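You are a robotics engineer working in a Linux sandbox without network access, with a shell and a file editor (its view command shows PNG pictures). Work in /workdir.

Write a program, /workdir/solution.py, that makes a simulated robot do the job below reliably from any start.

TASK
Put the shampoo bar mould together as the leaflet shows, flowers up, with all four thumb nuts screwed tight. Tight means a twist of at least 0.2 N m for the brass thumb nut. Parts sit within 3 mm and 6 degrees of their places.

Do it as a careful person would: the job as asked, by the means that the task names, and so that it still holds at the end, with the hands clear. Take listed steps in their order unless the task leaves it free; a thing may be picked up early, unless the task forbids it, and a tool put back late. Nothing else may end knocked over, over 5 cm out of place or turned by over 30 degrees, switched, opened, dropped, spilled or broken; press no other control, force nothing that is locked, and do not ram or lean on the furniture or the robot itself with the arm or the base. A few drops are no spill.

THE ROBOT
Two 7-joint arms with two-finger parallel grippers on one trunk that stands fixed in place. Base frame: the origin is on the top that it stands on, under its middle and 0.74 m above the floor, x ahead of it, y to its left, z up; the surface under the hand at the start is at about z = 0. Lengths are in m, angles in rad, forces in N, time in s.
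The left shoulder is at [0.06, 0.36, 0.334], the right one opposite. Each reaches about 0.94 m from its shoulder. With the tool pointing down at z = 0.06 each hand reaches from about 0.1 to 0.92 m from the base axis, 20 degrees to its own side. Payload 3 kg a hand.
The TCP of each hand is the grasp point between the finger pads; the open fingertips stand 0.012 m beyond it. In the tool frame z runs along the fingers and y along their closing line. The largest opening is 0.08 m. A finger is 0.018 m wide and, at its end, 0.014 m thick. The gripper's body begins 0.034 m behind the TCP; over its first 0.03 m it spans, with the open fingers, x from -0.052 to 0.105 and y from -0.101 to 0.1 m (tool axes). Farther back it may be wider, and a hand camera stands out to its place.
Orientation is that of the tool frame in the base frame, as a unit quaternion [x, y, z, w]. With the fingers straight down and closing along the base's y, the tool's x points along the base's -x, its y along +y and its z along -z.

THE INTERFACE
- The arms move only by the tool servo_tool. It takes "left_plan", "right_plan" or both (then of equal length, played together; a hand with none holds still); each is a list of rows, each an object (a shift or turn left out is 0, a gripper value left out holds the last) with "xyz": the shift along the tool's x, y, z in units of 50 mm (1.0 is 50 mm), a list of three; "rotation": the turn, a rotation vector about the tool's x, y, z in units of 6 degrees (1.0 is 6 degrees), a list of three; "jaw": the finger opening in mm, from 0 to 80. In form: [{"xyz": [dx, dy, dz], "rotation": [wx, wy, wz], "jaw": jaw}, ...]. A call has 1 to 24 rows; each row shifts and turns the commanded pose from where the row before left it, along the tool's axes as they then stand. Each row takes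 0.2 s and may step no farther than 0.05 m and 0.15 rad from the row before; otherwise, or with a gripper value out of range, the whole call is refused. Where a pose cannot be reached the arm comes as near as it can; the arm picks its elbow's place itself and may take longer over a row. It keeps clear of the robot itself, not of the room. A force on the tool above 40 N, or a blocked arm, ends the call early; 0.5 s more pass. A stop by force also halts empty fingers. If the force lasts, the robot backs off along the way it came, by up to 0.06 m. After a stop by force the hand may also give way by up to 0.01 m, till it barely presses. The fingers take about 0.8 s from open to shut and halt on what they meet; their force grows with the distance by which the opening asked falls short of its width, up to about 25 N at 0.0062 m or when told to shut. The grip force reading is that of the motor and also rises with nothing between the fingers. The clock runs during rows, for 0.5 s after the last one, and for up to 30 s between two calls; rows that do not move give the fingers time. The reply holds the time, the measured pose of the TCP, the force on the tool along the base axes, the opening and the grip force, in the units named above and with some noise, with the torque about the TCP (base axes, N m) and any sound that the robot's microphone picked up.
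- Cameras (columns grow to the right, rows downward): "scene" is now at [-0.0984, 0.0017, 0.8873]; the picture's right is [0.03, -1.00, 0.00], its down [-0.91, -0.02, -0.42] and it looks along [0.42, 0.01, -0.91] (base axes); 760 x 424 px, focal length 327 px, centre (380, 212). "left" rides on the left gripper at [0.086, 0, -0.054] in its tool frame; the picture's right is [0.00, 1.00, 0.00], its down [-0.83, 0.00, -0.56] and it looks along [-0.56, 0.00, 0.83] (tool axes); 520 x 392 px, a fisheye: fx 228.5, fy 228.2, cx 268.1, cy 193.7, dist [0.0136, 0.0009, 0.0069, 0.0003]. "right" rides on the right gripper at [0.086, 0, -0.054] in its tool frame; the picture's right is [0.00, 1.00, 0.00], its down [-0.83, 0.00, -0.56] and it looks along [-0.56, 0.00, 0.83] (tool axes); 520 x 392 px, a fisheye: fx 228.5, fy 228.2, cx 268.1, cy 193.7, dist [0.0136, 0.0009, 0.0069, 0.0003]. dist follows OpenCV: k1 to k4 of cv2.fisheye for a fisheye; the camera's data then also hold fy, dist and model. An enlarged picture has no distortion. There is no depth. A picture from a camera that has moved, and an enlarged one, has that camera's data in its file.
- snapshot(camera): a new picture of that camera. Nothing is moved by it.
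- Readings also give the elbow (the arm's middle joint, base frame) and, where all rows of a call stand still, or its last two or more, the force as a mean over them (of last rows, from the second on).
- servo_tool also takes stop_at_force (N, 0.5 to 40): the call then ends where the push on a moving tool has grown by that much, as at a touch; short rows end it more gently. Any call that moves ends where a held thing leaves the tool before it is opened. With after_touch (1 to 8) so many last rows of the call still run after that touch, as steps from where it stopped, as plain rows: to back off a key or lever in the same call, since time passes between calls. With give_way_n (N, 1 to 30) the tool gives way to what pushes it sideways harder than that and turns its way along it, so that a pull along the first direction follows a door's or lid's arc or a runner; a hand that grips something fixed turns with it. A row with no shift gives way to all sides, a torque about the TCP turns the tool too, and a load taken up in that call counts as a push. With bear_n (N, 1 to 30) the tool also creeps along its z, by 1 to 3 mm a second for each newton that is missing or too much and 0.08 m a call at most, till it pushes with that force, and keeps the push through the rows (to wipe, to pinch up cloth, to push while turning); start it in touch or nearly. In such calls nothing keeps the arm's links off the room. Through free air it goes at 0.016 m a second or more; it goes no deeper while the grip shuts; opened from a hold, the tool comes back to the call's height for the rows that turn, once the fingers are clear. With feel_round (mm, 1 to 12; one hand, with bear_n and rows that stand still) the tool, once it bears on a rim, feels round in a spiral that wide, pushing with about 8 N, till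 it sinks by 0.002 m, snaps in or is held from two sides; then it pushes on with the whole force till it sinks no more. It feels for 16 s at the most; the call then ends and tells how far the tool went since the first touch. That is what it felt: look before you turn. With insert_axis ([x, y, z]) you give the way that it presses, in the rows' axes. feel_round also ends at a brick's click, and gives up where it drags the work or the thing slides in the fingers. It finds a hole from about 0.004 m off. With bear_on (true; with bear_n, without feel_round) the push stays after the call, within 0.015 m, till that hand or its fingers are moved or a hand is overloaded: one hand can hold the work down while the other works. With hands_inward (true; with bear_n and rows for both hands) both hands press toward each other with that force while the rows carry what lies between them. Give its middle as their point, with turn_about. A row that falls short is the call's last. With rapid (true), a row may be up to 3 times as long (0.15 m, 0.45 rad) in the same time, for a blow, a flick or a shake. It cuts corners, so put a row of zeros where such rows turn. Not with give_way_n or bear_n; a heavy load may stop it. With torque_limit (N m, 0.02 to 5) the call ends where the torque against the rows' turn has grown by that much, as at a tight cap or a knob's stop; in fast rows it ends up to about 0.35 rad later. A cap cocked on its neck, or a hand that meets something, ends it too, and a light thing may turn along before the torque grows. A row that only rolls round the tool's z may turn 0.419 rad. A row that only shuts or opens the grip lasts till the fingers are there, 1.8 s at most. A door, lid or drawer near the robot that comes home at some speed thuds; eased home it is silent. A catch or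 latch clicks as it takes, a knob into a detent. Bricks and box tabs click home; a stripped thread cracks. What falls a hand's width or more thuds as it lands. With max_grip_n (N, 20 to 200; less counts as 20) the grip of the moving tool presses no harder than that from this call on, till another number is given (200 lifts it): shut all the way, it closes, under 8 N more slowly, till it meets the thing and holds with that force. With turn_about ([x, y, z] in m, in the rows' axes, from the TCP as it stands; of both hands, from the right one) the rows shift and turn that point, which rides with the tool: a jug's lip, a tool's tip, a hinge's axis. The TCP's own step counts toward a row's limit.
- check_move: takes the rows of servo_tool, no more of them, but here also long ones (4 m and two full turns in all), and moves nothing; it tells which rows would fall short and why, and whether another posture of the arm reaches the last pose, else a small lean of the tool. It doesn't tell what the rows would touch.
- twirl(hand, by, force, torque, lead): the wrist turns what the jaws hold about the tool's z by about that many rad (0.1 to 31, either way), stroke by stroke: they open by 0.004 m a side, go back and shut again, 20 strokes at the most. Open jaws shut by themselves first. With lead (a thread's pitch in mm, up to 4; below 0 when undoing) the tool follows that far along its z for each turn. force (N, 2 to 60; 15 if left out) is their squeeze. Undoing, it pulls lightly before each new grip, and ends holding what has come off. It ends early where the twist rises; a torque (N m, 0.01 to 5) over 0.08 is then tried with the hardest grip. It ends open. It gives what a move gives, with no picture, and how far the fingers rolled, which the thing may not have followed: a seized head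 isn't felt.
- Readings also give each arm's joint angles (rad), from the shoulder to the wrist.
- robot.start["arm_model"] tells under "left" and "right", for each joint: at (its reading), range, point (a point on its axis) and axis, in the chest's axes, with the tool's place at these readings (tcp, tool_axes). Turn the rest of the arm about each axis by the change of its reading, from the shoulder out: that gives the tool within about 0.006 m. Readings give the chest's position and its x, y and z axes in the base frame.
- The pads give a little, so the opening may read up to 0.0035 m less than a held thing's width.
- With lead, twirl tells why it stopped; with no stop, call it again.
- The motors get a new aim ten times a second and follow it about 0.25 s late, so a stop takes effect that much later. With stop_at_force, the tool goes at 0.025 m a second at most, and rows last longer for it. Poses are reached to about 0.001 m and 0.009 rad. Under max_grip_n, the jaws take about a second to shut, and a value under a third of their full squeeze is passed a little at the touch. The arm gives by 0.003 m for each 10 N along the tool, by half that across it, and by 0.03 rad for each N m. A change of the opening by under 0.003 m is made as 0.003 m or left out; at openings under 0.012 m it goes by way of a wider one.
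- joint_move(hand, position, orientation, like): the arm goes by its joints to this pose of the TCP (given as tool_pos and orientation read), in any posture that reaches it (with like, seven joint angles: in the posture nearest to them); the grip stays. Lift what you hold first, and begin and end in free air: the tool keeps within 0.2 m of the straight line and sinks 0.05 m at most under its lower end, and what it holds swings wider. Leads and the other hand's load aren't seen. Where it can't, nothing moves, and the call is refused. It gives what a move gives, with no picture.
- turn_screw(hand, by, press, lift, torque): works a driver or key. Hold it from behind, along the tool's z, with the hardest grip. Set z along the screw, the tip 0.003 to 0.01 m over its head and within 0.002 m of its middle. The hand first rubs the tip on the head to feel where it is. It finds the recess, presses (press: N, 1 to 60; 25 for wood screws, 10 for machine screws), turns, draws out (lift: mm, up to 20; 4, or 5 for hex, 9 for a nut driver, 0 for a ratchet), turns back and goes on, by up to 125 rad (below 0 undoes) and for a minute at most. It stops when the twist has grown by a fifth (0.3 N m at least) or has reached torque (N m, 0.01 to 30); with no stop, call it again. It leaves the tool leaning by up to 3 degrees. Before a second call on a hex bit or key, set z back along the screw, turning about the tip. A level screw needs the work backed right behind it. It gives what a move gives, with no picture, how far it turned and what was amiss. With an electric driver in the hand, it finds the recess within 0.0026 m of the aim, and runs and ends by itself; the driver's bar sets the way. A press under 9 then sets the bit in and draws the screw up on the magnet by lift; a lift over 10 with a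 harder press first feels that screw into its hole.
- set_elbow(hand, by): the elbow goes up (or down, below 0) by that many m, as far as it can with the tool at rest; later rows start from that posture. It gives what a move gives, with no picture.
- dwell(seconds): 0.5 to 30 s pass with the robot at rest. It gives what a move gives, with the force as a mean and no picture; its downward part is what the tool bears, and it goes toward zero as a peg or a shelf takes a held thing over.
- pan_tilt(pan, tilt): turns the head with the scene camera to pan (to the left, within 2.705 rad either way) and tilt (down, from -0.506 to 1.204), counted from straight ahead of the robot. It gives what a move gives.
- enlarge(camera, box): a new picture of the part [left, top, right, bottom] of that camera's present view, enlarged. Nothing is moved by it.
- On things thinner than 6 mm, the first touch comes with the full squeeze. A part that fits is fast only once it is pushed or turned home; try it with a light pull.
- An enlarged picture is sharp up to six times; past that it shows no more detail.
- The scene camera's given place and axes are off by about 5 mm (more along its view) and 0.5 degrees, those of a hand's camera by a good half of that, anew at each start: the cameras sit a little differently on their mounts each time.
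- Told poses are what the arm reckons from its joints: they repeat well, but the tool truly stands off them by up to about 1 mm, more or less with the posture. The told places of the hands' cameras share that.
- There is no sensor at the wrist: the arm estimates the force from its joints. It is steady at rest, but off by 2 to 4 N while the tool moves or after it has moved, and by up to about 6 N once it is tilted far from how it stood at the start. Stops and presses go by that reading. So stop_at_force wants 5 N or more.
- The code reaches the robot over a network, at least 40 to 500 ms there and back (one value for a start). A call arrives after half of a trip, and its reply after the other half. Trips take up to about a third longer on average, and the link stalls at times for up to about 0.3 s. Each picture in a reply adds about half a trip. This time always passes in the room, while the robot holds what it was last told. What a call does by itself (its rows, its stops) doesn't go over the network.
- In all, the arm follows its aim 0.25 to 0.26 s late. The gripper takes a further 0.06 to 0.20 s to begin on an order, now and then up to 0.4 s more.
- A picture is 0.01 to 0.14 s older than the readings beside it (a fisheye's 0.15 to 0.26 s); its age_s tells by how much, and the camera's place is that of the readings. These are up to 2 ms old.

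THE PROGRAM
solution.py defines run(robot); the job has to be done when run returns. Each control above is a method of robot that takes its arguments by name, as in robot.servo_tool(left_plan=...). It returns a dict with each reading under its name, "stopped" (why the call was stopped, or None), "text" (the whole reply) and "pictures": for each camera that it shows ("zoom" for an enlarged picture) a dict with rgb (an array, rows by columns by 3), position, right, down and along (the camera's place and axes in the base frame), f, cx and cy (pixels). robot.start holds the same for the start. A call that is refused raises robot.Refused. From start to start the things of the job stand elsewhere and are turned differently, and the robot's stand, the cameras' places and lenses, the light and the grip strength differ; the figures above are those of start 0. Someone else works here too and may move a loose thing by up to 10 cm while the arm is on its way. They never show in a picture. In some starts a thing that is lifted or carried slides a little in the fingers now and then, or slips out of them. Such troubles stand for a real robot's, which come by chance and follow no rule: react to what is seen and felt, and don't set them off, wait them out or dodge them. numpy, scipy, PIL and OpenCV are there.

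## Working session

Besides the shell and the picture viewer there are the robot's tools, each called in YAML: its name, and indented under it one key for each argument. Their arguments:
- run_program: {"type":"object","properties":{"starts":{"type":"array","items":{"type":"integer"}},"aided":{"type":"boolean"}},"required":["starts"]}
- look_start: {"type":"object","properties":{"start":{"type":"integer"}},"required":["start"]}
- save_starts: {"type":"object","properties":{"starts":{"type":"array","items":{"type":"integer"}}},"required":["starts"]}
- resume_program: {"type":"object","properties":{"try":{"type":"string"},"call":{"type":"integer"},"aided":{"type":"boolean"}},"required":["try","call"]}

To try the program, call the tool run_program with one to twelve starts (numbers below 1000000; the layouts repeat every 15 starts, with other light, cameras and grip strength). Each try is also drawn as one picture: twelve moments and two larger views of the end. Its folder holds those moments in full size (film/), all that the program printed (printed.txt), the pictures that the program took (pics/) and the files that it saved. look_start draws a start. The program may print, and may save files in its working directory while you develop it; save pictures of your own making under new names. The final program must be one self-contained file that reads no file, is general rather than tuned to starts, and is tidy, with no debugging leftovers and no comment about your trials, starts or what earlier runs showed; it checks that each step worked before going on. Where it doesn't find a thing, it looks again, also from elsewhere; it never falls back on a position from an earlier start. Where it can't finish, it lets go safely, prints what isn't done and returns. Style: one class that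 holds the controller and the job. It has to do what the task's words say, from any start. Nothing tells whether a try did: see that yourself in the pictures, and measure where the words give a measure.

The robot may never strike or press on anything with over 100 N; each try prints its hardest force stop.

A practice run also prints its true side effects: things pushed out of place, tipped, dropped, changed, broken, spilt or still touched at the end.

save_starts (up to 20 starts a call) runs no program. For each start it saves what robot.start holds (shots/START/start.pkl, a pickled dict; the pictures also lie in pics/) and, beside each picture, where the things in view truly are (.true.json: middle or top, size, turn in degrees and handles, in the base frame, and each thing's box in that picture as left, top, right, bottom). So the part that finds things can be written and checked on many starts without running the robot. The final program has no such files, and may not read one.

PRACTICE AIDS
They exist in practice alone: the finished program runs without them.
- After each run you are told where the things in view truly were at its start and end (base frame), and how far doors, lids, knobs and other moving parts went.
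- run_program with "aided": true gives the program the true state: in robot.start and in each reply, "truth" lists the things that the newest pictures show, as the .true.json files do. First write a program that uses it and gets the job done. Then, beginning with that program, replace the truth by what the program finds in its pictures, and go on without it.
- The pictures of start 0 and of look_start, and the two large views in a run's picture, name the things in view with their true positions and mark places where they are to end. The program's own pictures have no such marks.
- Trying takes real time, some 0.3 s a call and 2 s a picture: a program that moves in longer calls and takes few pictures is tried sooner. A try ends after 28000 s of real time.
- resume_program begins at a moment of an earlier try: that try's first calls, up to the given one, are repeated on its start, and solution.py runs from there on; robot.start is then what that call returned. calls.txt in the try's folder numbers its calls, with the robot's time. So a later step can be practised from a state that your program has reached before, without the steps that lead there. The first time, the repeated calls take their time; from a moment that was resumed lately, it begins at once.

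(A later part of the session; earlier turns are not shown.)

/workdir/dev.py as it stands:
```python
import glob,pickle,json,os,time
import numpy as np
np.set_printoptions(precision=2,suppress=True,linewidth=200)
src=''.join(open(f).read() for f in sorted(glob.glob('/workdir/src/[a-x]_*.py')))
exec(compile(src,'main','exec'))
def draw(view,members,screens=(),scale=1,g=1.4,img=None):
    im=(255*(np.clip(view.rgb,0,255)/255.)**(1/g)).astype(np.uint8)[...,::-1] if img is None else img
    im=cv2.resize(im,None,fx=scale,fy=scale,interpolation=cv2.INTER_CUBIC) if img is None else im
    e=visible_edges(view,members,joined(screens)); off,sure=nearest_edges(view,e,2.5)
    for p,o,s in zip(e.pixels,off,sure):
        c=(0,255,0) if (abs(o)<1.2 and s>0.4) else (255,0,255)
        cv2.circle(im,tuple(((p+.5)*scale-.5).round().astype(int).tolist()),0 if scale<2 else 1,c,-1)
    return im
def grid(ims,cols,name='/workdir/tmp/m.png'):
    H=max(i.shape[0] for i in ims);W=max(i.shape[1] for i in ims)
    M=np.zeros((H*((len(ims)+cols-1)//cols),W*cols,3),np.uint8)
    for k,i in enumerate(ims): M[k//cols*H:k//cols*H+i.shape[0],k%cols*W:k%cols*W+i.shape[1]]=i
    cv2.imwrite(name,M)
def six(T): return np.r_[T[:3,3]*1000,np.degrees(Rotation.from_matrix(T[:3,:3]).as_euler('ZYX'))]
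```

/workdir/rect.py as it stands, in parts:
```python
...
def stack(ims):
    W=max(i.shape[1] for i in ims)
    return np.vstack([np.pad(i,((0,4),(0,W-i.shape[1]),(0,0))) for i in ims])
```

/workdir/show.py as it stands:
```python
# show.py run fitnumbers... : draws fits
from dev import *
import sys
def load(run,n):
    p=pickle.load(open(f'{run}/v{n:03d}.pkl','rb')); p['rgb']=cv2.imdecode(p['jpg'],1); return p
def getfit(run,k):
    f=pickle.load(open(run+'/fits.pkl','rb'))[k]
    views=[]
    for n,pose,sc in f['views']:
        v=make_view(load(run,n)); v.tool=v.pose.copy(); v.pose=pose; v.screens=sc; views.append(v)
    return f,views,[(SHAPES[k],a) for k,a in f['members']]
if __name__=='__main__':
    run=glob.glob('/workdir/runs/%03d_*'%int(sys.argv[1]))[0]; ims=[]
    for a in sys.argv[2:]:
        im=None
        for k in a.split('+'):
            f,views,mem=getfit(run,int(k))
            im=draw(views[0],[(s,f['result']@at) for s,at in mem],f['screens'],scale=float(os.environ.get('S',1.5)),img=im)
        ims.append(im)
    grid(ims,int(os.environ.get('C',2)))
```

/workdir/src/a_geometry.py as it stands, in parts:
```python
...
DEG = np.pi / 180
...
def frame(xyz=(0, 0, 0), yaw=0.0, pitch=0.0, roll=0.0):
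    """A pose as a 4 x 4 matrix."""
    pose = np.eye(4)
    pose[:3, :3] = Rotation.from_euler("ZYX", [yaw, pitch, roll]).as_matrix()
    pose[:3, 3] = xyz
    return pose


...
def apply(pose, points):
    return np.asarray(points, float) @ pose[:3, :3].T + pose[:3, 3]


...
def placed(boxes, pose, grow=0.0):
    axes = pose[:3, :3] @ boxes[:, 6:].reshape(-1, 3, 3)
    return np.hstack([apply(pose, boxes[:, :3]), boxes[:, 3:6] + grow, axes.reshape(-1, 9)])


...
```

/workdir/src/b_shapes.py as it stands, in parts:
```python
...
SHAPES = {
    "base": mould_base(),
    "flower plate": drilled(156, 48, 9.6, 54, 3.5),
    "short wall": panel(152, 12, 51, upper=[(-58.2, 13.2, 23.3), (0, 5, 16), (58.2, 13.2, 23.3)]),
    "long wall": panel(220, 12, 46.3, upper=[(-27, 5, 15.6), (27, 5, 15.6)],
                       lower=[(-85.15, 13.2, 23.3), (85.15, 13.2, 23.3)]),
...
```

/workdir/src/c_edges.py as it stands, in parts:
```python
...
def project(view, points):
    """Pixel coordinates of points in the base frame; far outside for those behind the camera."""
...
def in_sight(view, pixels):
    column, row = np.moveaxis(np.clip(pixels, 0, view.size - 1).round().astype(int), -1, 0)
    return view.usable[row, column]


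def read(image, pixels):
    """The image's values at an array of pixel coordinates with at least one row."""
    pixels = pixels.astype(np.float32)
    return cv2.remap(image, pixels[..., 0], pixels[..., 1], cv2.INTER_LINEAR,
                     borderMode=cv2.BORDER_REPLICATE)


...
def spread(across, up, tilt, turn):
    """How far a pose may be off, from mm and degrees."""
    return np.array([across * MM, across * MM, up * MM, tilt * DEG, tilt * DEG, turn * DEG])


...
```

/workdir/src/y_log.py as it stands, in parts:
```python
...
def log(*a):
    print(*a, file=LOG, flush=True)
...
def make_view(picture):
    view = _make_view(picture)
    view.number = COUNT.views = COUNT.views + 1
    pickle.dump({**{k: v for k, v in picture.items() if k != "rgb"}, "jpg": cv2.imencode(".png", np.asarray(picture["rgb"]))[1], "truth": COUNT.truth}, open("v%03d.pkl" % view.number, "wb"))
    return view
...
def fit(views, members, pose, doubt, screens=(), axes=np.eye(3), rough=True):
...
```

run_program:
  starts: [106,107,108,109,111,112,113,114,115,116,117,119]
  aided: true

```text
start 106: the program ran to its end; ended at 6 s after 11 calls; force stops 0; side effects: none; picture: runs/014_start106/film.png
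truly, at the start (base frame, m): mould base middle [0.284, 0.112, 0.053], turned 97.0 degrees; flower plate middle [0.428, -0.07, 0.013], turned 0.0 degrees; short wall middle [0.368, 0.372, 0.034], turned 0.0 degrees; long wall middle [0.368, 0.28, 0.031], turned 0.0 degrees; short divider middle [0.428, -0.205, 0.026], turned 0.0 degrees; clamp bar middle [0.379, 0.505, 0.014], turned 7.0 degrees; flower plate middle [0.428, -0.148, 0.013], turned 0.0 degrees; short wall middle [0.368, 0.418, 0.034], turned 0.0 degrees; long wall middle [0.368, 0.326, 0.031], turned 0.0 degrees; short divider middle [0.428, -0.252, 0.026], turned 0.0 degrees; clamp bar middle [0.308, -0.15, 0.014], turned -90.0 degrees; long divider middle [0.493, 0.11, 0.031], turned -90.0 degrees; brass thumb nut middle [0.097, -0.019, 0.007], turned -63.0 degrees; brass thumb nut middle [0.231, -0.155, 0.015], turned -76.0 degrees; brass thumb nut middle [0.273, -0.324, 0.007], turned -179.0 degrees; brass thumb nut middle [0.164, -0.176, 0.007], turned 29.0 degrees
truly, at the end (base frame, m): mould base middle [0.284, 0.112, 0.053], turned 97.0 degrees; flower plate middle [0.428, -0.07, 0.013], turned 0.0 degrees; short wall middle [0.368, 0.372, 0.034], turned 0.0 degrees; long wall middle [0.368, 0.28, 0.031], turned 0.0 degrees; short divider middle [0.428, -0.205, 0.026], turned 0.0 degrees; clamp bar middle [0.379, 0.505, 0.014], turned 7.0 degrees; flower plate middle [0.428, -0.148, 0.013], turned 0.0 degrees; short wall middle [0.368, 0.418, 0.034], turned 0.0 degrees; long wall middle [0.368, 0.326, 0.031], turned 0.0 degrees; short divider middle [0.428, -0.252, 0.026], turned 0.0 degrees; clamp bar middle [0.308, -0.15, 0.014], turned -90.0 degrees; long divider middle [0.493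, 0.11, 0.031], turned -90.0 degrees; brass thumb nut middle [0.097, -0.019, 0.007], turned -63.0 degrees; brass thumb nut middle [0.231, -0.155, 0.015], turned -76.0 degrees; brass thumb nut middle [0.273, -0.324, 0.007], turned -179.0 degrees; brass thumb nut middle [0.164, -0.176, 0.007], turned 29.0 degrees

start 107: the program ran to its end; ended at 9 s after 11 calls; force stops 0; side effects: none; picture: runs/014_start107/film.png
truly, at the start (base frame, m): mould base middle [0.283, 0.11, 0.053], turned -90.0 degrees; flower plate middle [0.378, -0.07, 0.013], turned 0.0 degrees; short wall middle [0.318, 0.372, 0.034], turned 0.0 degrees; long wall middle [0.318, 0.28, 0.031], turned 0.0 degrees; short divider middle [0.378, -0.205, 0.026], turned 0.0 degrees; clamp bar middle [0.318, 0.468, 0.014], turned 0.0 degrees; flower plate middle [0.378, -0.148, 0.013], turned 0.0 degrees; short wall middle [0.318, 0.418, 0.034], turned 0.0 degrees; long wall middle [0.318, 0.326, 0.031], turned 0.0 degrees; short divider middle [0.378, -0.252, 0.026], turned 0.0 degrees; clamp bar middle [0.232, -0.133, 0.014], turned -83.0 degrees; long divider middle [0.443, 0.11, 0.031], turned -90.0 degrees; brass thumb nut middle [0.117, -0.011, 0.007], turned 167.0 degrees; brass thumb nut middle [0.111, -0.101, 0.007], turned -30.0 degrees; brass thumb nut middle [0.195, -0.315, 0.007], turned 115.0 degrees; brass thumb nut middle [0.248, -0.319, 0.007], turned -174.0 degrees
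truly, at the end (base frame, m): mould base middle [0.283, 0.11, 0.053], turned -90.0 degrees; flower plate middle [0.378, -0.07, 0.013], turned 0.0 degrees; short wall middle [0.318, 0.372, 0.034], turned 0.0 degrees; long wall middle [0.318, 0.28, 0.031], turned 0.0 degrees; short divider middle [0.378, -0.205, 0.026], turned 0.0 degrees; clamp bar middle [0.318, 0.468, 0.014], turned 0.0 degrees; flower plate middle [0.378, -0.148, 0.013], turned 0.0 degrees; short wall middle [0.318, 0.418, 0.034], turned 0.0 degrees; long wall middle [0.318, 0.326, 0.031], turned 0.0 degrees; short divider middle [0.378, -0.252, 0.026], turned 0.0 degrees; clamp bar middle [0.232, -0.133, 0.014], turned -83.0 degrees; long divider middle [0.443, 0.11, 0.031], turned -90.0 degrees; brass thumb nut middle [0.117, -0.011, 0.007], turned 167.0 degrees; brass thumb nut middle [0.111, -0.101, 0.007], turned -30.0 degrees; brass thumb nut middle [0.195, -0.315, 0.007], turned 115.0 degrees; brass thumb nut middle [0.248, -0.319, 0.007], turned -174.0 degrees

start 108: the program ran to its end; ended at 10 s after 11 calls; force stops 0; side effects: none; picture: runs/014_start108/film.png
truly, at the start (base frame, m): mould base middle [0.271, 0.143, 0.053], turned -48.0 degrees; flower plate middle [0.428, -0.07, 0.013], turned 0.0 degrees; short wall middle [0.368, 0.372, 0.034], turned 0.0 degrees; long wall middle [0.458, 0.096, 0.031], turned 96.0 degrees; short divider middle [0.428, -0.205, 0.026], turned 0.0 degrees; clamp bar middle [0.371, 0.501, 0.014], turned -3.0 degrees; flower plate middle [0.428, -0.148, 0.013], turned 0.0 degrees; short wall middle [0.368, 0.418, 0.034], turned 0.0 degrees; long wall middle [0.368, 0.326, 0.031], turned 0.0 degrees; short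 divider middle [0.428, -0.252, 0.026], turned 0.0 degrees; clamp bar middle [0.308, -0.15, 0.014], turned -90.0 degrees; long divider middle [0.493, 0.11, 0.031], turned -90.0 degrees; brass thumb nut middle [0.135, -0.047, 0.007], turned -92.0 degrees; brass thumb nut middle [0.214, -0.125, 0.015], turned 72.0 degrees; brass thumb nut middle [0.251, -0.285, 0.015], turned -4.0 degrees; brass thumb nut middle [0.213, -0.191, 0.015], turned -146.0 degrees
truly, at the end (base frame, m): mould base middle [0.271, 0.143, 0.053], turned -48.0 degrees; flower plate middle [0.428, -0.07, 0.013], turned 0.0 degrees; short wall middle [0.368, 0.372, 0.034], turned 0.0 degrees; long wall middle [0.458, 0.096, 0.031], turned 96.0 degrees; short divider middle [0.428, -0.205, 0.026], turned 0.0 degrees; clamp bar middle [0.371, 0.501, 0.014], turned -3.0 degrees; flower plate middle [0.428, -0.148, 0.013], turned 0.0 degrees; short wall middle [0.368, 0.418, 0.034], turned 0.0 degrees; long wall middle [0.368, 0.326, 0.031], turned 0.0 degrees; short divider middle [0.428, -0.252, 0.026], turned 0.0 degrees; clamp bar middle [0.308, -0.15, 0.014], turned -90.0 degrees; long divider middle [0.493, 0.11, 0.031], turned -90.0 degrees; brass thumb nut middle [0.135, -0.047, 0.007], turned -92.0 degrees; brass thumb nut middle [0.214, -0.125, 0.015], turned 72.0 degrees; brass thumb nut middle [0.251, -0.285, 0.015], turned -4.0 degrees; brass thumb nut middle [0.213, -0.191, 0.015], turned -146.0 degrees

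start 109: the program ran to its end; ended at 13 s after 15 calls; force stops 0; side effects: none; picture: runs/014_start109/film.png
truly, at the start (base frame, m): mould base middle [0.325, 0.096, 0.053], turned 163.0 degrees; flower plate middle [0.428, -0.07, 0.013], turned 0.0 degrees; short wall middle [0.368, 0.372, 0.034], turned 0.0 degrees; long wall middle [0.368, 0.28, 0.031], turned 0.0 degrees; short divider middle [0.428, -0.205, 0.026], turned 0.0 degrees; clamp bar middle [0.329, 0.499, 0.014], turned -166.0 degrees; flower plate middle [0.473, -0.157, 0.013], turned -5.0 degrees; short wall middle [0.368, 0.418, 0.034], turned 0.0 degrees; long wall middle [0.368, 0.326, 0.031], turned 0.0 degrees; short divider middle [0.428, -0.252, 0.026], turned 0.0 degrees; clamp bar middle [0.308, -0.15, 0.014], turned -90.0 degrees; long divider middle [0.493, 0.11, 0.031], turned -90.0 degrees; brass thumb nut middle [0.071, 0.043, 0.007], turned 13.0 degrees; brass thumb nut middle [0.262, -0.105, 0.015], turned -40.0 degrees; brass thumb nut middle [0.058, -0.233, 0.007], turned 116.0 degrees; brass thumb nut middle [0.199, -0.169, 0.01], turned 154.0 degrees
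truly, at the end (base frame, m): mould base middle [0.325, 0.096, 0.053], turned 163.0 degrees; flower plate middle [0.428, -0.07, 0.013], turned 0.0 degrees; short wall middle [0.368, 0.372, 0.034], turned 0.0 degrees; long wall middle [0.368, 0.28, 0.031], turned 0.0 degrees; short divider middle [0.428, -0.205, 0.026], turned 0.0 degrees; clamp bar middle [0.329, 0.499, 0.014], turned -166.0 degrees; flower plate middle [0.473, -0.157, 0.013], turned -5.0 degrees; short wall middle [0.368, 0.418, 0.034], turned 0.0 degrees; long wall middle [0.368, 0.326, 0.031], turned 0.0 degrees; short divider middle [0.428, -0.252, 0.026], turned 0.0 degrees; clamp bar middle [0.308, -0.15, 0.014], turned -90.0 degrees; long divider middle [0.493, 0.11, 0.031], turned -90.0 degrees; brass thumb nut middle [0.071, 0.043, 0.007], turned 13.0 degrees; brass thumb nut middle [0.262, -0.105, 0.015], turned -40.0 degrees; brass thumb nut middle [0.058, -0.233, 0.007], turned 116.0 degrees; brass thumb nut middle [0.199, -0.169, 0.01], turned 154.0 degrees

start 111: the program ran to its end; ended at 12 s after 15 calls; force stops 0; side effects: none; picture: runs/014_start111/film.png
truly, at the start (base frame, m): mould base middle [0.29, 0.124, 0.053], turned 167.0 degrees; flower plate middle [0.428, -0.07, 0.013], turned 0.0 degrees; short wall middle [0.368, 0.372, 0.034], turned 0.0 degrees; long wall middle [0.368, 0.28, 0.031], turned 0.0 degrees; short divider middle [0.428, -0.205, 0.026], turned 0.0 degrees; clamp bar middle [0.435, 0.521, 0.01], turned 0.0 degrees; flower plate middle [0.428, -0.148, 0.013], turned 0.0 degrees; short wall middle [0.368, 0.418, 0.034], turned 0.0 degrees; long wall middle [0.368, 0.326, 0.031], turned 0.0 degrees; short divider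 middle [0.428, -0.252, 0.026], turned 0.0 degrees; clamp bar middle [0.308, -0.15, 0.014], turned -90.0 degrees; long divider middle [0.493, 0.11, 0.031], turned -90.0 degrees; brass thumb nut middle [0.209, -0.064, 0.015], turned -67.0 degrees; brass thumb nut middle [0.246, -0.12, 0.015], turned -90.0 degrees; brass thumb nut middle [0.154, -0.183, 0.007], turned -39.0 degrees; brass thumb nut middle [0.247, -0.323, 0.007], turned -64.0 degrees
truly, at the end (base frame, m): mould base middle [0.29, 0.124, 0.053], turned 167.0 degrees; flower plate middle [0.428, -0.07, 0.013], turned 0.0 degrees; short wall middle [0.368, 0.372, 0.034], turned 0.0 degrees; long wall middle [0.368, 0.28, 0.031], turned 0.0 degrees; short divider middle [0.428, -0.205, 0.026], turned 0.0 degrees; clamp bar middle [0.435, 0.521, 0.01], turned 0.0 degrees; flower plate middle [0.428, -0.148, 0.013], turned 0.0 degrees; short wall middle [0.368, 0.418, 0.034], turned 0.0 degrees; long wall middle [0.368, 0.326, 0.031], turned 0.0 degrees; short divider middle [0.428, -0.252, 0.026], turned 0.0 degrees; clamp bar middle [0.308, -0.15, 0.014], turned -90.0 degrees; long divider middle [0.493, 0.11, 0.031], turned -90.0 degrees; brass thumb nut middle [0.209, -0.064, 0.015], turned -67.0 degrees; brass thumb nut middle [0.246, -0.12, 0.015], turned -90.0 degrees; brass thumb nut middle [0.154, -0.183, 0.007], turned -39.0 degrees; brass thumb nut middle [0.247, -0.323, 0.007], turned -64.0 degrees

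start 112: the program ran to its end; ended at 13 s after 15 calls; force stops 0; side effects: none; picture: runs/014_start112/film.png
truly, at the start (base frame, m): mould base middle [0.274, 0.1, 0.053], turned 18.0 degrees; flower plate middle [0.428, -0.07, 0.013], turned 0.0 degrees; short wall middle [0.368, 0.372, 0.034], turned 0.0 degrees; long wall middle [0.368, 0.28, 0.031], turned 0.0 degrees; short divider middle [0.428, -0.205, 0.026], turned 0.0 degrees; clamp bar middle [0.458, 0.509, 0.014], turned -8.0 degrees; flower plate middle [0.428, -0.148, 0.013], turned 0.0 degrees; short wall middle [0.368, 0.418, 0.034], turned 0.0 degrees; long wall middle [0.368, 0.326, 0.031], turned 0.0 degrees; short divider middle [0.428, -0.252, 0.026], turned 0.0 degrees; clamp bar middle [0.316, -0.132, 0.014], turned 93.0 degrees; long divider middle [0.493, 0.11, 0.031], turned -90.0 degrees; brass thumb nut middle [0.246, -0.06, 0.015], turned -90.0 degrees; brass thumb nut middle [0.13, -0.102, 0.007], turned -17.0 degrees; brass thumb nut middle [0.311, -0.299, 0.009], turned -103.0 degrees; brass thumb nut middle [0.239, -0.324, 0.007], turned 79.0 degrees
truly, at the end (base frame, m): mould base middle [0.274, 0.1, 0.053], turned 18.0 degrees; flower plate middle [0.428, -0.07, 0.013], turned 0.0 degrees; short wall middle [0.368, 0.372, 0.034], turned 0.0 degrees; long wall middle [0.368, 0.28, 0.031], turned 0.0 degrees; short divider middle [0.428, -0.205, 0.026], turned 0.0 degrees; clamp bar middle [0.458, 0.509, 0.014], turned -8.0 degrees; flower plate middle [0.428, -0.148, 0.013], turned 0.0 degrees; short wall middle [0.368, 0.418, 0.034], turned 0.0 degrees; long wall middle [0.368, 0.326, 0.031], turned 0.0 degrees; short divider middle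 [0.428, -0.252, 0.026], turned 0.0 degrees; clamp bar middle [0.316, -0.132, 0.014], turned 93.0 degrees; long divider middle [0.493, 0.11, 0.031], turned -90.0 degrees; brass thumb nut middle [0.246, -0.06, 0.015], turned -90.0 degrees; brass thumb nut middle [0.13, -0.102, 0.007], turned -17.0 degrees; brass thumb nut middle [0.311, -0.299, 0.009], turned -103.0 degrees; brass thumb nut middle [0.239, -0.324, 0.007], turned 79.0 degrees

start 113: the program ran to its end; ended at 6 s after 11 calls; force stops 0; side effects: none; picture: runs/014_start113/film.png
truly, at the start (base frame, m): mould base middle [0.333, 0.01, 0.053], turned -90.0 degrees; flower plate middle [0.428, -0.17, 0.013], turned 0.0 degrees; short wall middle [0.368, 0.272, 0.034], turned 0.0 degrees; long wall middle [0.368, 0.18, 0.031], turned 0.0 degrees; short divider middle [0.428, -0.305, 0.026], turned 0.0 degrees; clamp bar middle [0.412, 0.408, 0.014], turned -167.0 degrees; flower plate middle [0.428, -0.248, 0.013], turned 0.0 degrees; short wall middle [0.368, 0.318, 0.034], turned 0.0 degrees; long wall middle [0.368, 0.226, 0.031], turned 0.0 degrees; short divider middle [0.428, -0.352, 0.026], turned 0.0 degrees; clamp bar middle [0.308, -0.25, 0.014], turned -90.0 degrees; long divider middle [0.493, 0.01, 0.031], turned -90.0 degrees; brass thumb nut middle [0.088, -0.1, 0.007], turned 100.0 degrees; brass thumb nut middle [0.219, -0.24, 0.015], turned -93.0 degrees; brass thumb nut middle [0.199, -0.377, 0.009], turned -9.0 degrees; brass thumb nut middle [0.249, -0.291, 0.015], turned -83.0 degrees
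truly, at the end (base frame, m): mould base middle [0.333, 0.01, 0.053], turned -90.0 degrees; flower plate middle [0.428, -0.17, 0.013], turned 0.0 degrees; short wall middle [0.368, 0.272, 0.034], turned 0.0 degrees; long wall middle [0.368, 0.18, 0.031], turned 0.0 degrees; short divider middle [0.428, -0.305, 0.026], turned 0.0 degrees; clamp bar middle [0.412, 0.408, 0.014], turned -167.0 degrees; flower plate middle [0.428, -0.248, 0.013], turned 0.0 degrees; short wall middle [0.368, 0.318, 0.034], turned 0.0 degrees; long wall middle [0.368, 0.226, 0.031], turned 0.0 degrees; short divider middle [0.428, -0.352, 0.026], turned 0.0 degrees; clamp bar middle [0.308, -0.25, 0.014], turned -90.0 degrees; long divider middle [0.493, 0.01, 0.031], turned -90.0 degrees; brass thumb nut middle [0.088, -0.1, 0.007], turned 100.0 degrees; brass thumb nut middle [0.219, -0.24, 0.015], turned -93.0 degrees; brass thumb nut middle [0.199, -0.377, 0.009], turned -9.0 degrees; brass thumb nut middle [0.249, -0.291, 0.015], turned -83.0 degrees

start 114: the program ran to its end; ended at 15 s after 15 calls; force stops 0; side effects: none; picture: runs/014_start114/film.png
truly, at the start (base frame, m): mould base middle [0.316, 0.115, 0.053], turned 1.0 degrees; flower plate middle [0.428, -0.07, 0.013], turned 0.0 degrees; short wall middle [0.368, 0.372, 0.034], turned 0.0 degrees; long wall middle [0.401, 0.299, 0.031], turned 179.0 degrees; short divider middle [0.428, -0.205, 0.026], turned 0.0 degrees; clamp bar middle [0.356, 0.516, 0.013], turned 51.0 degrees; flower plate middle [0.428, -0.148, 0.013], turned 0.0 degrees; short wall middle [0.368, 0.418, 0.034], turned 0.0 degrees; long wall middle [0.368, 0.326, 0.031], turned 0.0 degrees; short divider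 middle [0.428, -0.252, 0.026], turned 0.0 degrees; clamp bar middle [0.308, -0.15, 0.014], turned -90.0 degrees; long divider middle [0.493, 0.11, 0.031], turned -90.0 degrees; brass thumb nut middle [0.119, 0.036, 0.007], turned 65.0 degrees; brass thumb nut middle [0.063, -0.12, 0.007], turned 49.0 degrees; brass thumb nut middle [0.113, -0.209, 0.007], turned -11.0 degrees; brass thumb nut middle [0.305, -0.323, 0.007], turned 29.0 degrees
truly, at the end (base frame, m): mould base middle [0.316, 0.115, 0.053], turned 1.0 degrees; flower plate middle [0.428, -0.07, 0.013], turned 0.0 degrees; short wall middle [0.368, 0.372, 0.034], turned 0.0 degrees; long wall middle [0.401, 0.299, 0.031], turned 179.0 degrees; short divider middle [0.428, -0.205, 0.026], turned 0.0 degrees; clamp bar middle [0.356, 0.516, 0.013], turned 51.0 degrees; flower plate middle [0.428, -0.148, 0.013], turned 0.0 degrees; short wall middle [0.368, 0.418, 0.034], turned 0.0 degrees; long wall middle [0.368, 0.326, 0.031], turned 0.0 degrees; short divider middle [0.428, -0.252, 0.026], turned 0.0 degrees; clamp bar middle [0.308, -0.15, 0.014], turned -90.0 degrees; long divider middle [0.493, 0.11, 0.031], turned -90.0 degrees; brass thumb nut middle [0.119, 0.036, 0.007], turned 65.0 degrees; brass thumb nut middle [0.063, -0.12, 0.007], turned 49.0 degrees; brass thumb nut middle [0.113, -0.209, 0.007], turned -11.0 degrees; brass thumb nut middle [0.305, -0.323, 0.007], turned 29.0 degrees

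start 115: the program ran to its end; ended at 8 s after 12 calls; force stops 0; side effects: none; picture: runs/014_start115/film.png
truly, at the start (base frame, m): mould base middle [0.333, 0.01, 0.053], turned -90.0 degrees; flower plate middle [0.428, -0.17, 0.013], turned 0.0 degrees; short wall middle [0.368, 0.272, 0.034], turned 0.0 degrees; long wall middle [0.39, 0.18, 0.031], turned -171.0 degrees; short divider middle [0.428, -0.305, 0.026], turned 0.0 degrees; clamp bar middle [0.399, 0.393, 0.014], turned 156.0 degrees; flower plate middle [0.428, -0.248, 0.013], turned 0.0 degrees; short wall middle [0.368, 0.318, 0.034], turned 0.0 degrees; long wall middle [0.368, 0.226, 0.031], turned 0.0 degrees; short divider middle [0.428, -0.352, 0.026], turned 0.0 degrees; clamp bar middle [0.308, -0.25, 0.014], turned -90.0 degrees; long divider middle [0.493, 0.01, 0.031], turned -90.0 degrees; brass thumb nut middle [0.268, -0.156, 0.015], turned 83.0 degrees; brass thumb nut middle [0.135, -0.187, 0.007], turned 175.0 degrees; brass thumb nut middle [0.258, -0.399, 0.009], turned -140.0 degrees; brass thumb nut middle [0.27, -0.309, 0.015], turned 166.0 degrees
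truly, at the end (base frame, m): mould base middle [0.333, 0.01, 0.053], turned -90.0 degrees; flower plate middle [0.428, -0.17, 0.013], turned 0.0 degrees; short wall middle [0.368, 0.272, 0.034], turned 0.0 degrees; long wall middle [0.39, 0.18, 0.031], turned -171.0 degrees; short divider middle [0.428, -0.305, 0.026], turned 0.0 degrees; clamp bar middle [0.399, 0.393, 0.014], turned 156.0 degrees; flower plate middle [0.428, -0.248, 0.013], turned 0.0 degrees; short wall middle [0.368, 0.318, 0.034], turned 0.0 degrees; long wall middle [0.368, 0.226, 0.031], turned 0.0 degrees; short divider middle [0.428, -0.352, 0.026], turned 0.0 degrees; clamp bar middle [0.308, -0.25, 0.014], turned -90.0 degrees; long divider middle [0.493, 0.01, 0.031], turned -90.0 degrees; brass thumb nut middle [0.268, -0.156, 0.015], turned 83.0 degrees; brass thumb nut middle [0.135, -0.187, 0.007], turned 175.0 degrees; brass thumb nut middle [0.258, -0.399, 0.009], turned -140.0 degrees; brass thumb nut middle [0.27, -0.309, 0.015], turned 166.0 degrees
joint_move was refused: it found no way there; nothing moved

start 116: the program ran to its end; ended at 8 s after 11 calls; force stops 0; side effects: none; picture: runs/014_start116/film.png
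truly, at the start (base frame, m): mould base middle [0.3, 0.125, 0.053], turned -8.0 degrees; flower plate middle [0.438, -0.074, 0.013], turned 0.0 degrees; short wall middle [0.379, 0.369, 0.034], turned 0.0 degrees; long wall middle [0.379, 0.277, 0.031], turned 0.0 degrees; short divider middle [0.437, -0.209, 0.026], turned 0.0 degrees; clamp bar middle [0.468, 0.502, 0.014], turned 161.0 degrees; flower plate middle [0.437, -0.152, 0.013], turned 0.0 degrees; short wall middle [0.38, 0.415, 0.034], turned 0.0 degrees; long wall middle [0.379, 0.323, 0.031], turned 0.0 degrees; short divider middle [0.437, -0.256, 0.026], turned 0.0 degrees; clamp bar middle [0.317, -0.153, 0.014], turned -90.0 degrees; long divider middle [0.503, 0.106, 0.031], turned -90.0 degrees; brass thumb nut middle [0.299, -0.027, 0.015], turned -128.0 degrees; brass thumb nut middle [0.192, -0.1, 0.007], turned 158.0 degrees; brass thumb nut middle [0.28, -0.164, 0.015], turned -96.0 degrees; brass thumb nut middle [0.2, -0.165, 0.007], turned 92.0 degrees
truly, at the end (base frame, m): mould base middle [0.3, 0.125, 0.053], turned -8.0 degrees; flower plate middle [0.438, -0.074, 0.013], turned 0.0 degrees; short wall middle [0.379, 0.369, 0.034], turned 0.0 degrees; long wall middle [0.379, 0.277, 0.031], turned 0.0 degrees; short divider middle [0.437, -0.209, 0.026], turned 0.0 degrees; clamp bar middle [0.468, 0.502, 0.014], turned 161.0 degrees; flower plate middle [0.437, -0.152, 0.013], turned 0.0 degrees; short wall middle [0.38, 0.415, 0.034], turned 0.0 degrees; long wall middle [0.379, 0.323, 0.031], turned 0.0 degrees; short divider middle [0.437, -0.256, 0.026], turned 0.0 degrees; clamp bar middle [0.317, -0.153, 0.014], turned -90.0 degrees; long divider middle [0.503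, 0.106, 0.031], turned -90.0 degrees; brass thumb nut middle [0.299, -0.027, 0.015], turned -128.0 degrees; brass thumb nut middle [0.192, -0.1, 0.007], turned 158.0 degrees; brass thumb nut middle [0.28, -0.164, 0.015], turned -96.0 degrees; brass thumb nut middle [0.2, -0.165, 0.007], turned 92.0 degrees

start 117: the program ran to its end; ended at 11 s after 11 calls; force stops 0; side effects: none; picture: runs/014_start117/film.png
truly, at the start (base frame, m): mould base middle [0.333, 0.11, 0.053], turned -90.0 degrees; flower plate middle [0.428, -0.07, 0.013], turned 0.0 degrees; short wall middle [0.368, 0.372, 0.034], turned 0.0 degrees; long wall middle [0.368, 0.28, 0.031], turned 0.0 degrees; short divider middle [0.428, -0.205, 0.026], turned 0.0 degrees; clamp bar middle [0.368, 0.468, 0.014], turned 0.0 degrees; flower plate middle [0.428, -0.148, 0.013], turned 0.0 degrees; short wall middle [0.368, 0.418, 0.034], turned 0.0 degrees; long wall middle [0.368, 0.326, 0.031], turned 0.0 degrees; short divider middle [0.428, -0.252, 0.026], turned 0.0 degrees; clamp bar middle [0.308, -0.15, 0.014], turned -90.0 degrees; long divider middle [0.493, 0.11, 0.031], turned -90.0 degrees; brass thumb nut middle [0.163, 0.019, 0.007], turned 158.0 degrees; brass thumb nut middle [0.245, -0.097, 0.015], turned -44.0 degrees; brass thumb nut middle [0.199, -0.254, 0.009], turned -53.0 degrees; brass thumb nut middle [0.273, -0.32, 0.007], turned -60.0 degrees
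truly, at the end (base frame, m): mould base middle [0.333, 0.11, 0.053], turned -90.0 degrees; flower plate middle [0.428, -0.07, 0.013], turned 0.0 degrees; short wall middle [0.368, 0.372, 0.034], turned 0.0 degrees; long wall middle [0.368, 0.28, 0.031], turned 0.0 degrees; short divider middle [0.428, -0.205, 0.026], turned 0.0 degrees; clamp bar middle [0.368, 0.468, 0.014], turned 0.0 degrees; flower plate middle [0.428, -0.148, 0.013], turned 0.0 degrees; short wall middle [0.368, 0.418, 0.034], turned 0.0 degrees; long wall middle [0.368, 0.326, 0.031], turned 0.0 degrees; short divider middle [0.428, -0.252, 0.026], turned 0.0 degrees; clamp bar middle [0.308, -0.15, 0.014], turned -90.0 degrees; long divider middle [0.493, 0.11, 0.031], turned -90.0 degrees; brass thumb nut middle [0.163, 0.019, 0.007], turned 158.0 degrees; brass thumb nut middle [0.245, -0.097, 0.015], turned -44.0 degrees; brass thumb nut middle [0.199, -0.254, 0.009], turned -53.0 degrees; brass thumb nut middle [0.273, -0.32, 0.007], turned -60.0 degrees

start 119: the program ran to its end; ended at 20 s after 20 calls; force stops 0; side effects: none; picture: runs/014_start119/film.png
truly, at the start (base frame, m): mould base middle [0.321, 0.132, 0.053], turned -162.0 degrees; flower plate middle [0.428, -0.07, 0.013], turned 0.0 degrees; short wall middle [0.368, 0.372, 0.034], turned 0.0 degrees; long wall middle [0.368, 0.28, 0.031], turned 0.0 degrees; short divider middle [0.428, -0.205, 0.026], turned 0.0 degrees; clamp bar middle [0.416, 0.516, 0.013], turned -10.0 degrees; flower plate middle [0.428, -0.148, 0.013], turned 0.0 degrees; short wall middle [0.368, 0.418, 0.034], turned 0.0 degrees; long wall middle [0.357, 0.306, 0.031], turned 180.0 degrees; short divider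 middle [0.428, -0.252, 0.026], turned 0.0 degrees; clamp bar middle [0.233, -0.11, 0.014], turned 177.0 degrees; long divider middle [0.493, 0.11, 0.031], turned -90.0 degrees; brass thumb nut middle [0.125, 0.001, 0.007], turned -98.0 degrees; brass thumb nut middle [0.198, -0.152, 0.009], turned 90.0 degrees; brass thumb nut middle [0.144, -0.198, 0.007], turned 68.0 degrees; brass thumb nut middle [0.294, -0.238, 0.015], turned -159.0 degrees
truly, at the end (base frame, m): mould base middle [0.321, 0.132, 0.053], turned -162.0 degrees; flower plate middle [0.428, -0.07, 0.013], turned 0.0 degrees; short wall middle [0.368, 0.372, 0.034], turned 0.0 degrees; long wall middle [0.368, 0.28, 0.031], turned 0.0 degrees; short divider middle [0.428, -0.205, 0.026], turned 0.0 degrees; clamp bar middle [0.416, 0.516, 0.013], turned -10.0 degrees; flower plate middle [0.428, -0.148, 0.013], turned 0.0 degrees; short wall middle [0.368, 0.418, 0.034], turned 0.0 degrees; long wall middle [0.357, 0.306, 0.031], turned 180.0 degrees; short divider middle [0.428, -0.252, 0.026], turned 0.0 degrees; clamp bar middle [0.233, -0.11, 0.014], turned 177.0 degrees; long divider middle [0.493, 0.11, 0.031], turned -90.0 degrees; brass thumb nut middle [0.125, 0.001, 0.007], turned -98.0 degrees; brass thumb nut middle [0.198, -0.152, 0.009], turned 90.0 degrees; brass thumb nut middle [0.144, -0.198, 0.007], turned 68.0 degrees; brass thumb nut middle [0.294, -0.238, 0.015], turned -159.0 degrees
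```

```bash
cd /workdir; cat > t9.py <<'E'
from show import *
import sys
ims=[]
for run,ns in [('014_start108',(2,3,4,5))]:
    for n in ns:
        p=load('runs/'+run,n); ims.append(np.ascontiguousarray(p['rgb'][...,::-1])); print({k:np.round(v,3) if not isinstance(v,str) else v for k,v in p.items() if k not in('rgb','jpg','truth')})
p=load('runs/014_start108',6);q=load('runs/014_start108',7)
grid([ims[3],ims[2],ims[1],ims[0],p['rgb'][...,::-1],q['rgb'][...,::-1]],2)
E
python t9.py
```

```text
{'position': array([-0.1 ,  0.  ,  0.89]), 'right': array([ 0., -1.,  0.]), 'down': array([-0.91, -0.  , -0.41]), 'along': array([ 0.41,  0.  , -0.91]), 'f': np.float64(1016.0), 'cx': np.float64(87.8), 'cy': np.float64(56.6), 'age_s': np.float64(0.105)}
{'position': array([-0.1 ,  0.  ,  0.89]), 'right': array([ 0., -1.,  0.]), 'down': array([-0.91, -0.  , -0.41]), 'along': array([ 0.41,  0.  , -0.91]), 'f': np.float64(1007.1), 'cx': np.float64(793.5), 'cy': np.float64(59.7), 'age_s': np.float64(0.12)}
{'position': array([-0.1 ,  0.  ,  0.89]), 'right': array([ 0., -1.,  0.]), 'down': array([-0.91, -0.  , -0.41]), 'along': array([ 0.41,  0.  , -0.91]), 'f': np.float64(1166.4), 'cx': np.float64(89.2), 'cy': np.float64(376.8), 'age_s': np.float64(0.135)}
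{'position': array([-0.1 ,  0.  ,  0.89]), 'right': array([ 0., -1.,  0.]), 'down': array([-0.91, -0.  , -0.41]), 'along': array([ 0.41,  0.  , -0.91]), 'f': np.float64(1160.5), 'cx': np.float64(794.7), 'cy': np.float64(376.0), 'age_s': np.float64(0.128)}
```

View /workdir/tmp/m.png

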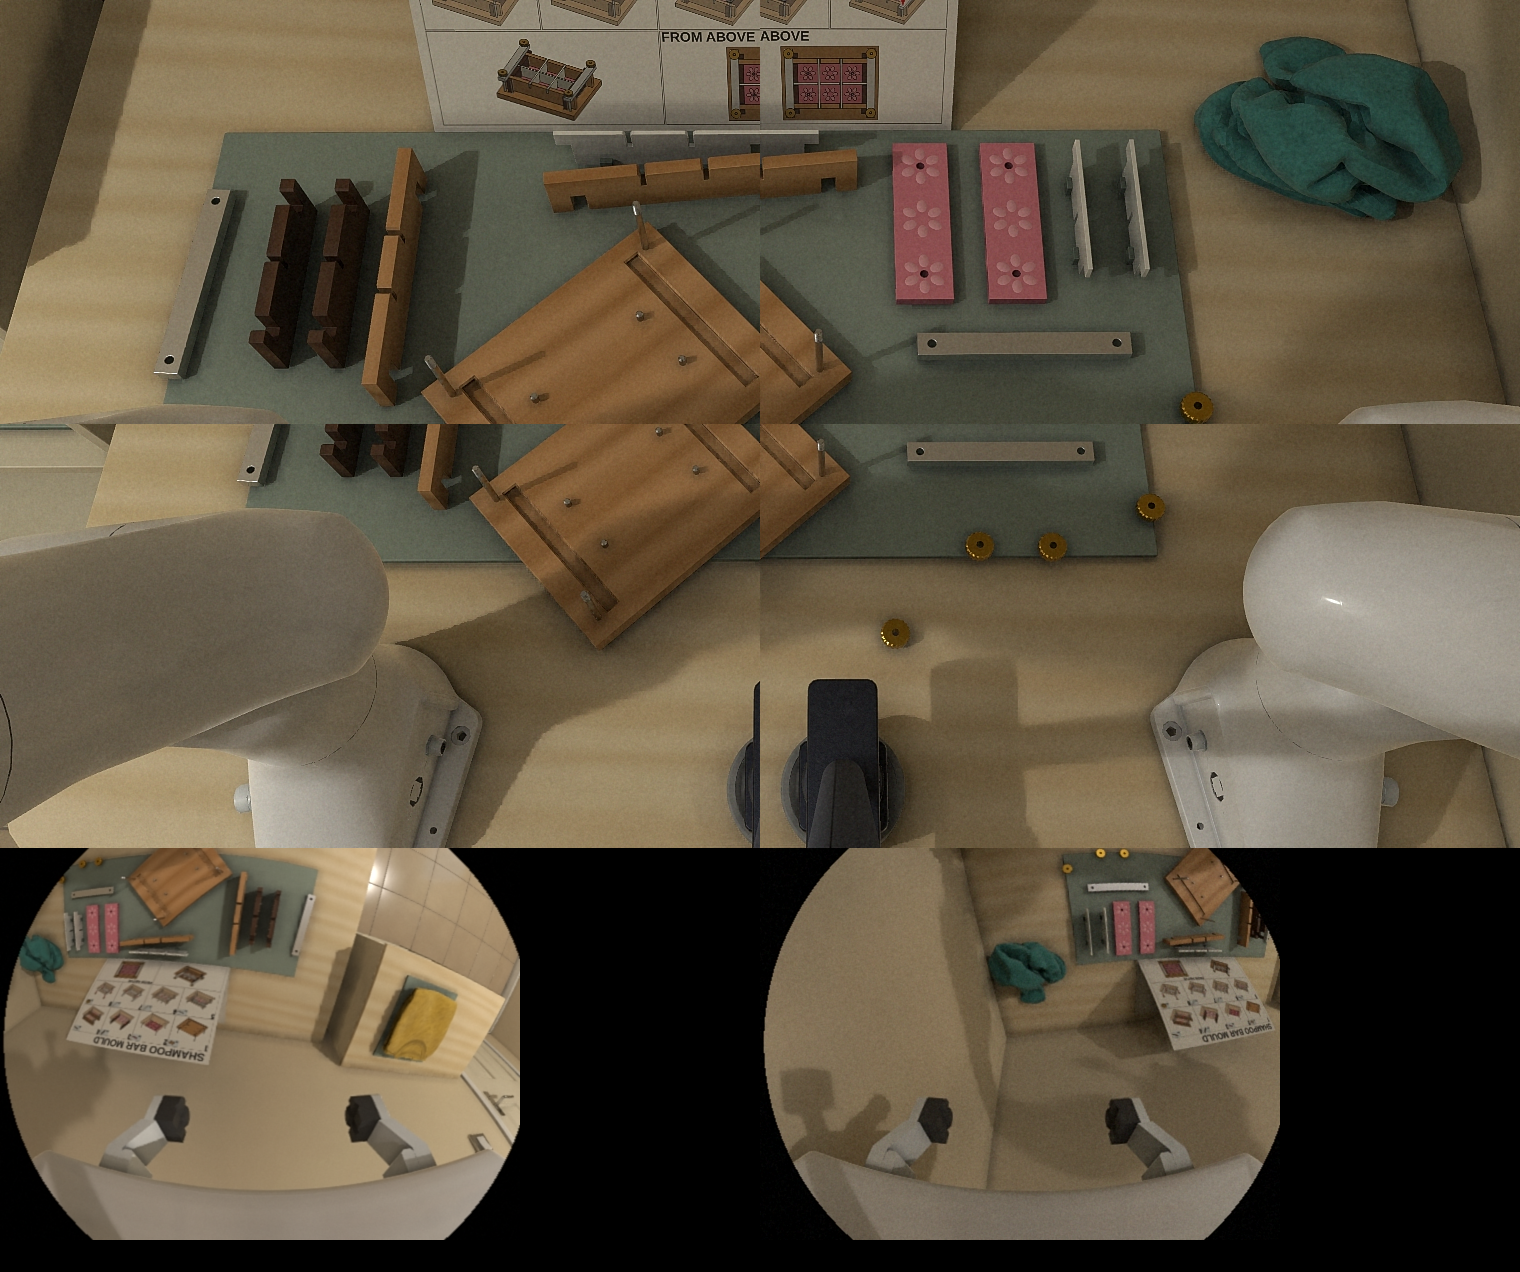

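```bash
cd /workdir; cat > t10.py <<'E'
from show import *
NAMES = {"mould base": "base", "brass thumb nut": "thumb nut"}
data={}
out={}
for run in sorted(glob.glob('runs/014_*')):
    ps=[load(run,n) for n in range(1,6)]; views=[make_view(p) for p in ps[1:]]
    truth={}
    for p in ps:
        for t in p['truth']: truth[(t['name'],tuple(t['centre']))]=t
    parts=[(NAMES.get(t['name'],t['name']),frame([*t['centre'][:2],t['foot_top_z'][0]],t['yaw']*DEG),t) for t in truth.values()]
    def col(pts):
        o=[]
        for v in views:
            px=project(v,pts); k=in_sight(v,px)&np.all((px>0)&(px<v.size-1),1)
            if k.any(): o.append(read(v.rgb,px[k][None])[0])
        return np.vstack(o) if o else np.zeros((0,3))
    fits=[]
    for k,T,t in parts:
        r=fit(views,[(SHAPES[k],np.eye(4))],T,spread(6,0.5,0.3,1),[placed(SHAPES[k2].boxes,T2) for k2,T2,_ in parts if T2 is not T])
        fits.append((k,r))
    d=np.array([(r.pose-T)[:2,3] for (k,r),(_,T,_) in zip(fits,parts)])*1000
    print(run[-3:],len(parts),'bias',np.median(d,0),'maxdev',np.abs(d-np.median(d,0)).max(0),'sup',' '.join('%.2f'%r.support for k,r in fits))
    ld=[T for k,T,t in parts if k=='long divider'][0]; s=ld[:3,3]*[1,1,0]-[0.493,0.11,0]
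    g=np.random.default_rng(0)
    matp=np.c_[g.uniform(0.22,0.5,800),g.uniform(-0.27,0.49,800),np.full(800,0.008)]+s
    c=col(matp); mc=c[(c[:,1]>c[:,0]*0.97)&(c.sum(1)>60)]; mat=np.median(mc,0)
    sm={'mat':mc,'table':col(np.c_[g.uniform(0.1,0.18,200),g.uniform(-0.2,-0.05,200),np.zeros(200)]+s*[1,0,0]),'table2':col(np.c_[g.uniform(0.3,0.6,200),g.uniform(0.54,0.6,200),np.zeros(200)]+s),
        'table3':col(np.c_[g.uniform(0.27,0.42,200),g.uniform(-0.45,-0.32,200),np.zeros(200)]+s),
        'leaflet':col(np.c_[np.full(100,0.538),g.uniform(-0.09,0.3,100),np.full(100,0.016)]+s)}
    for k,r in fits:
        sz=SHAPES[k].size; f=0.6 if k!='thumb nut' else 0.65
        pts=np.c_[g.uniform(-.5,.5,60)*sz[0]*f,g.uniform(-.5,.5,60)*sz[1]*0.5,np.full(60,sz[2])]
        if r.support>0.4: sm[k]=np.vstack([sm.get(k,np.zeros((0,3))),col(apply(r.pose,pts))])
    out[run]=dict(mat=mat,sm=sm)
pickle.dump(out,open('tmp/colours.pkl','wb'))
def feat(c): c=np.log(c+4); return np.stack([c[...,0]-c[...,1],c[...,2]-c[...,1],c[...,1]],-1)
print('mat',[tuple(o['mat'].round().astype(int).tolist()) for o in out.values()])
for k in list(out.values())[0]['sm']:
    m=np.array([np.median(feat(o['sm'][k]),0)-feat(o['mat']) for o in out.values() if k in o['sm']])
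    w=np.array([(np.percentile(feat(o['sm'][k]),84,0)-np.percentile(feat(o['sm'][k]),16,0))/2 for o in out.values() if k in o['sm']])
    print('%-14s'%k,m.mean(0),'min',m.min(0),'max',m.max(0),'within',w.mean(0))
E
python t10.py
```

```text
106 16 bias [  1.43 -13.12] maxdev [ 7.66 25.72] sup 0.93 0.97 0.77 0.86 0.72 0.76 0.39 0.81 0.85 0.73 0.78 0.92 0.28 0.76 0.22 0.88
107 16 bias [-4.16 -2.15] maxdev [3.16 2.81] sup 0.96 0.97 0.79 0.89 0.84 0.82 0.96 0.78 0.87 0.86 0.90 0.94 0.82 0.92 0.69 0.77
108 16 bias [9.86 6.71] maxdev [3.22 3.92] sup 0.88 0.94 0.67 0.88 0.84 0.76 0.96 0.76 0.82 0.87 0.74 0.74 0.81 0.78 0.74 0.75
109 16 bias [0.02 0.4 ] maxdev [3.45 1.96] sup 0.92 0.99 0.85 0.91 0.90 0.83 0.98 0.87 0.90 0.91 0.92 0.93 0.95 0.80 0.84 0.71
111 16 bias [-1.47  1.98] maxdev [4.31 9.77] sup 0.81 0.99 0.73 0.82 0.85 0.49 0.98 0.75 0.80 0.86 0.83 0.88 0.78 0.76 0.80 0.78
112 16 bias [-1.45 -4.14] maxdev [5.71 2.32] sup 0.89 0.96 0.72 0.84 0.86 0.78 0.97 0.78 0.80 0.83 0.80 0.88 0.75 0.84 0.68 0.73
113 16 bias [-1.85  5.09] maxdev [19.15 13.06] sup 0.96 0.50 0.48 0.62 0.73 0.69 0.65 0.49 0.59 0.65 0.88 0.34 0.39 0.42 0.21 0.82
114 16 bias [7.1  4.03] maxdev [1.53 3.44] sup 0.94 0.98 0.77 0.87 0.88 0.87 0.97 0.81 0.76 0.87 0.77 0.93 0.90 0.81 0.84 0.81
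115 16 bias [ 1.79 -1.09] maxdev [3.57 2.7 ] sup 0.90 0.95 0.69 0.81 0.85 0.79 0.82 0.76 0.78 0.84 0.82 0.89 0.74 0.81 0.67 0.76
116 16 bias [0.07 4.31] maxdev [1.27 2.22] sup 0.87 0.97 0.75 0.85 0.85 0.84 0.97 0.81 0.83 0.86 0.80 0.91 0.73 0.84 0.67 0.80
117 16 bias [-0.25  2.51] maxdev [3.   2.91] sup 0.93 0.98 0.75 0.85 0.86 0.92 0.96 0.79 0.83 0.86 0.84 0.93 0.80 0.79 0.52 0.81
119 16 bias [ 3.4  -3.26] maxdev [3.09 3.43] sup 0.94 0.98 0.84 0.91 0.90 0.44 0.98 0.87 0.91 0.91 0.98 0.91 0.85 0.66 0.83 0.87
mat [(71, 73, 62), (76, 75, 64), (73, 76, 63), (73, 72, 58), (-9223372036854775808, -9223372036854775808, -9223372036854775808), (75, 73, 56), (68, 67, 54), (76, 76, 60), (55, 55, 43), (82, 80, 63), (44, 42, 34), (82, 81, 67)]
numpy/_core/fromnumeric.py:3860: RuntimeWarning: Mean of empty slice.
  return _methods._mean(a, axis=axis, dtype=dtype,
numpy/_core/_methods.py:136: RuntimeWarning: invalid value encountered in divide
  ret = um.true_divide(
/workdir/t10.py:37: RuntimeWarning: invalid value encountered in cast
  print('mat',[tuple(o['mat'].round().astype(int).tolist()) for o in out.values()])
Traceback (most recent call last):
  File "/workdir/t10.py", line 40, in <module>
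    w=np.array([(np.percentile(feat(o['sm'][k]),84,0)-np.percentile(feat(o['sm'][k]),16,0))/2 for o in out.values() if k in o['sm']])
                 ~~~~~~~~~~~~~^^^^^^^^^^^^^^^^^^^^^^^
IndexError: index -1 is out of bounds for axis 0 with size 0
```

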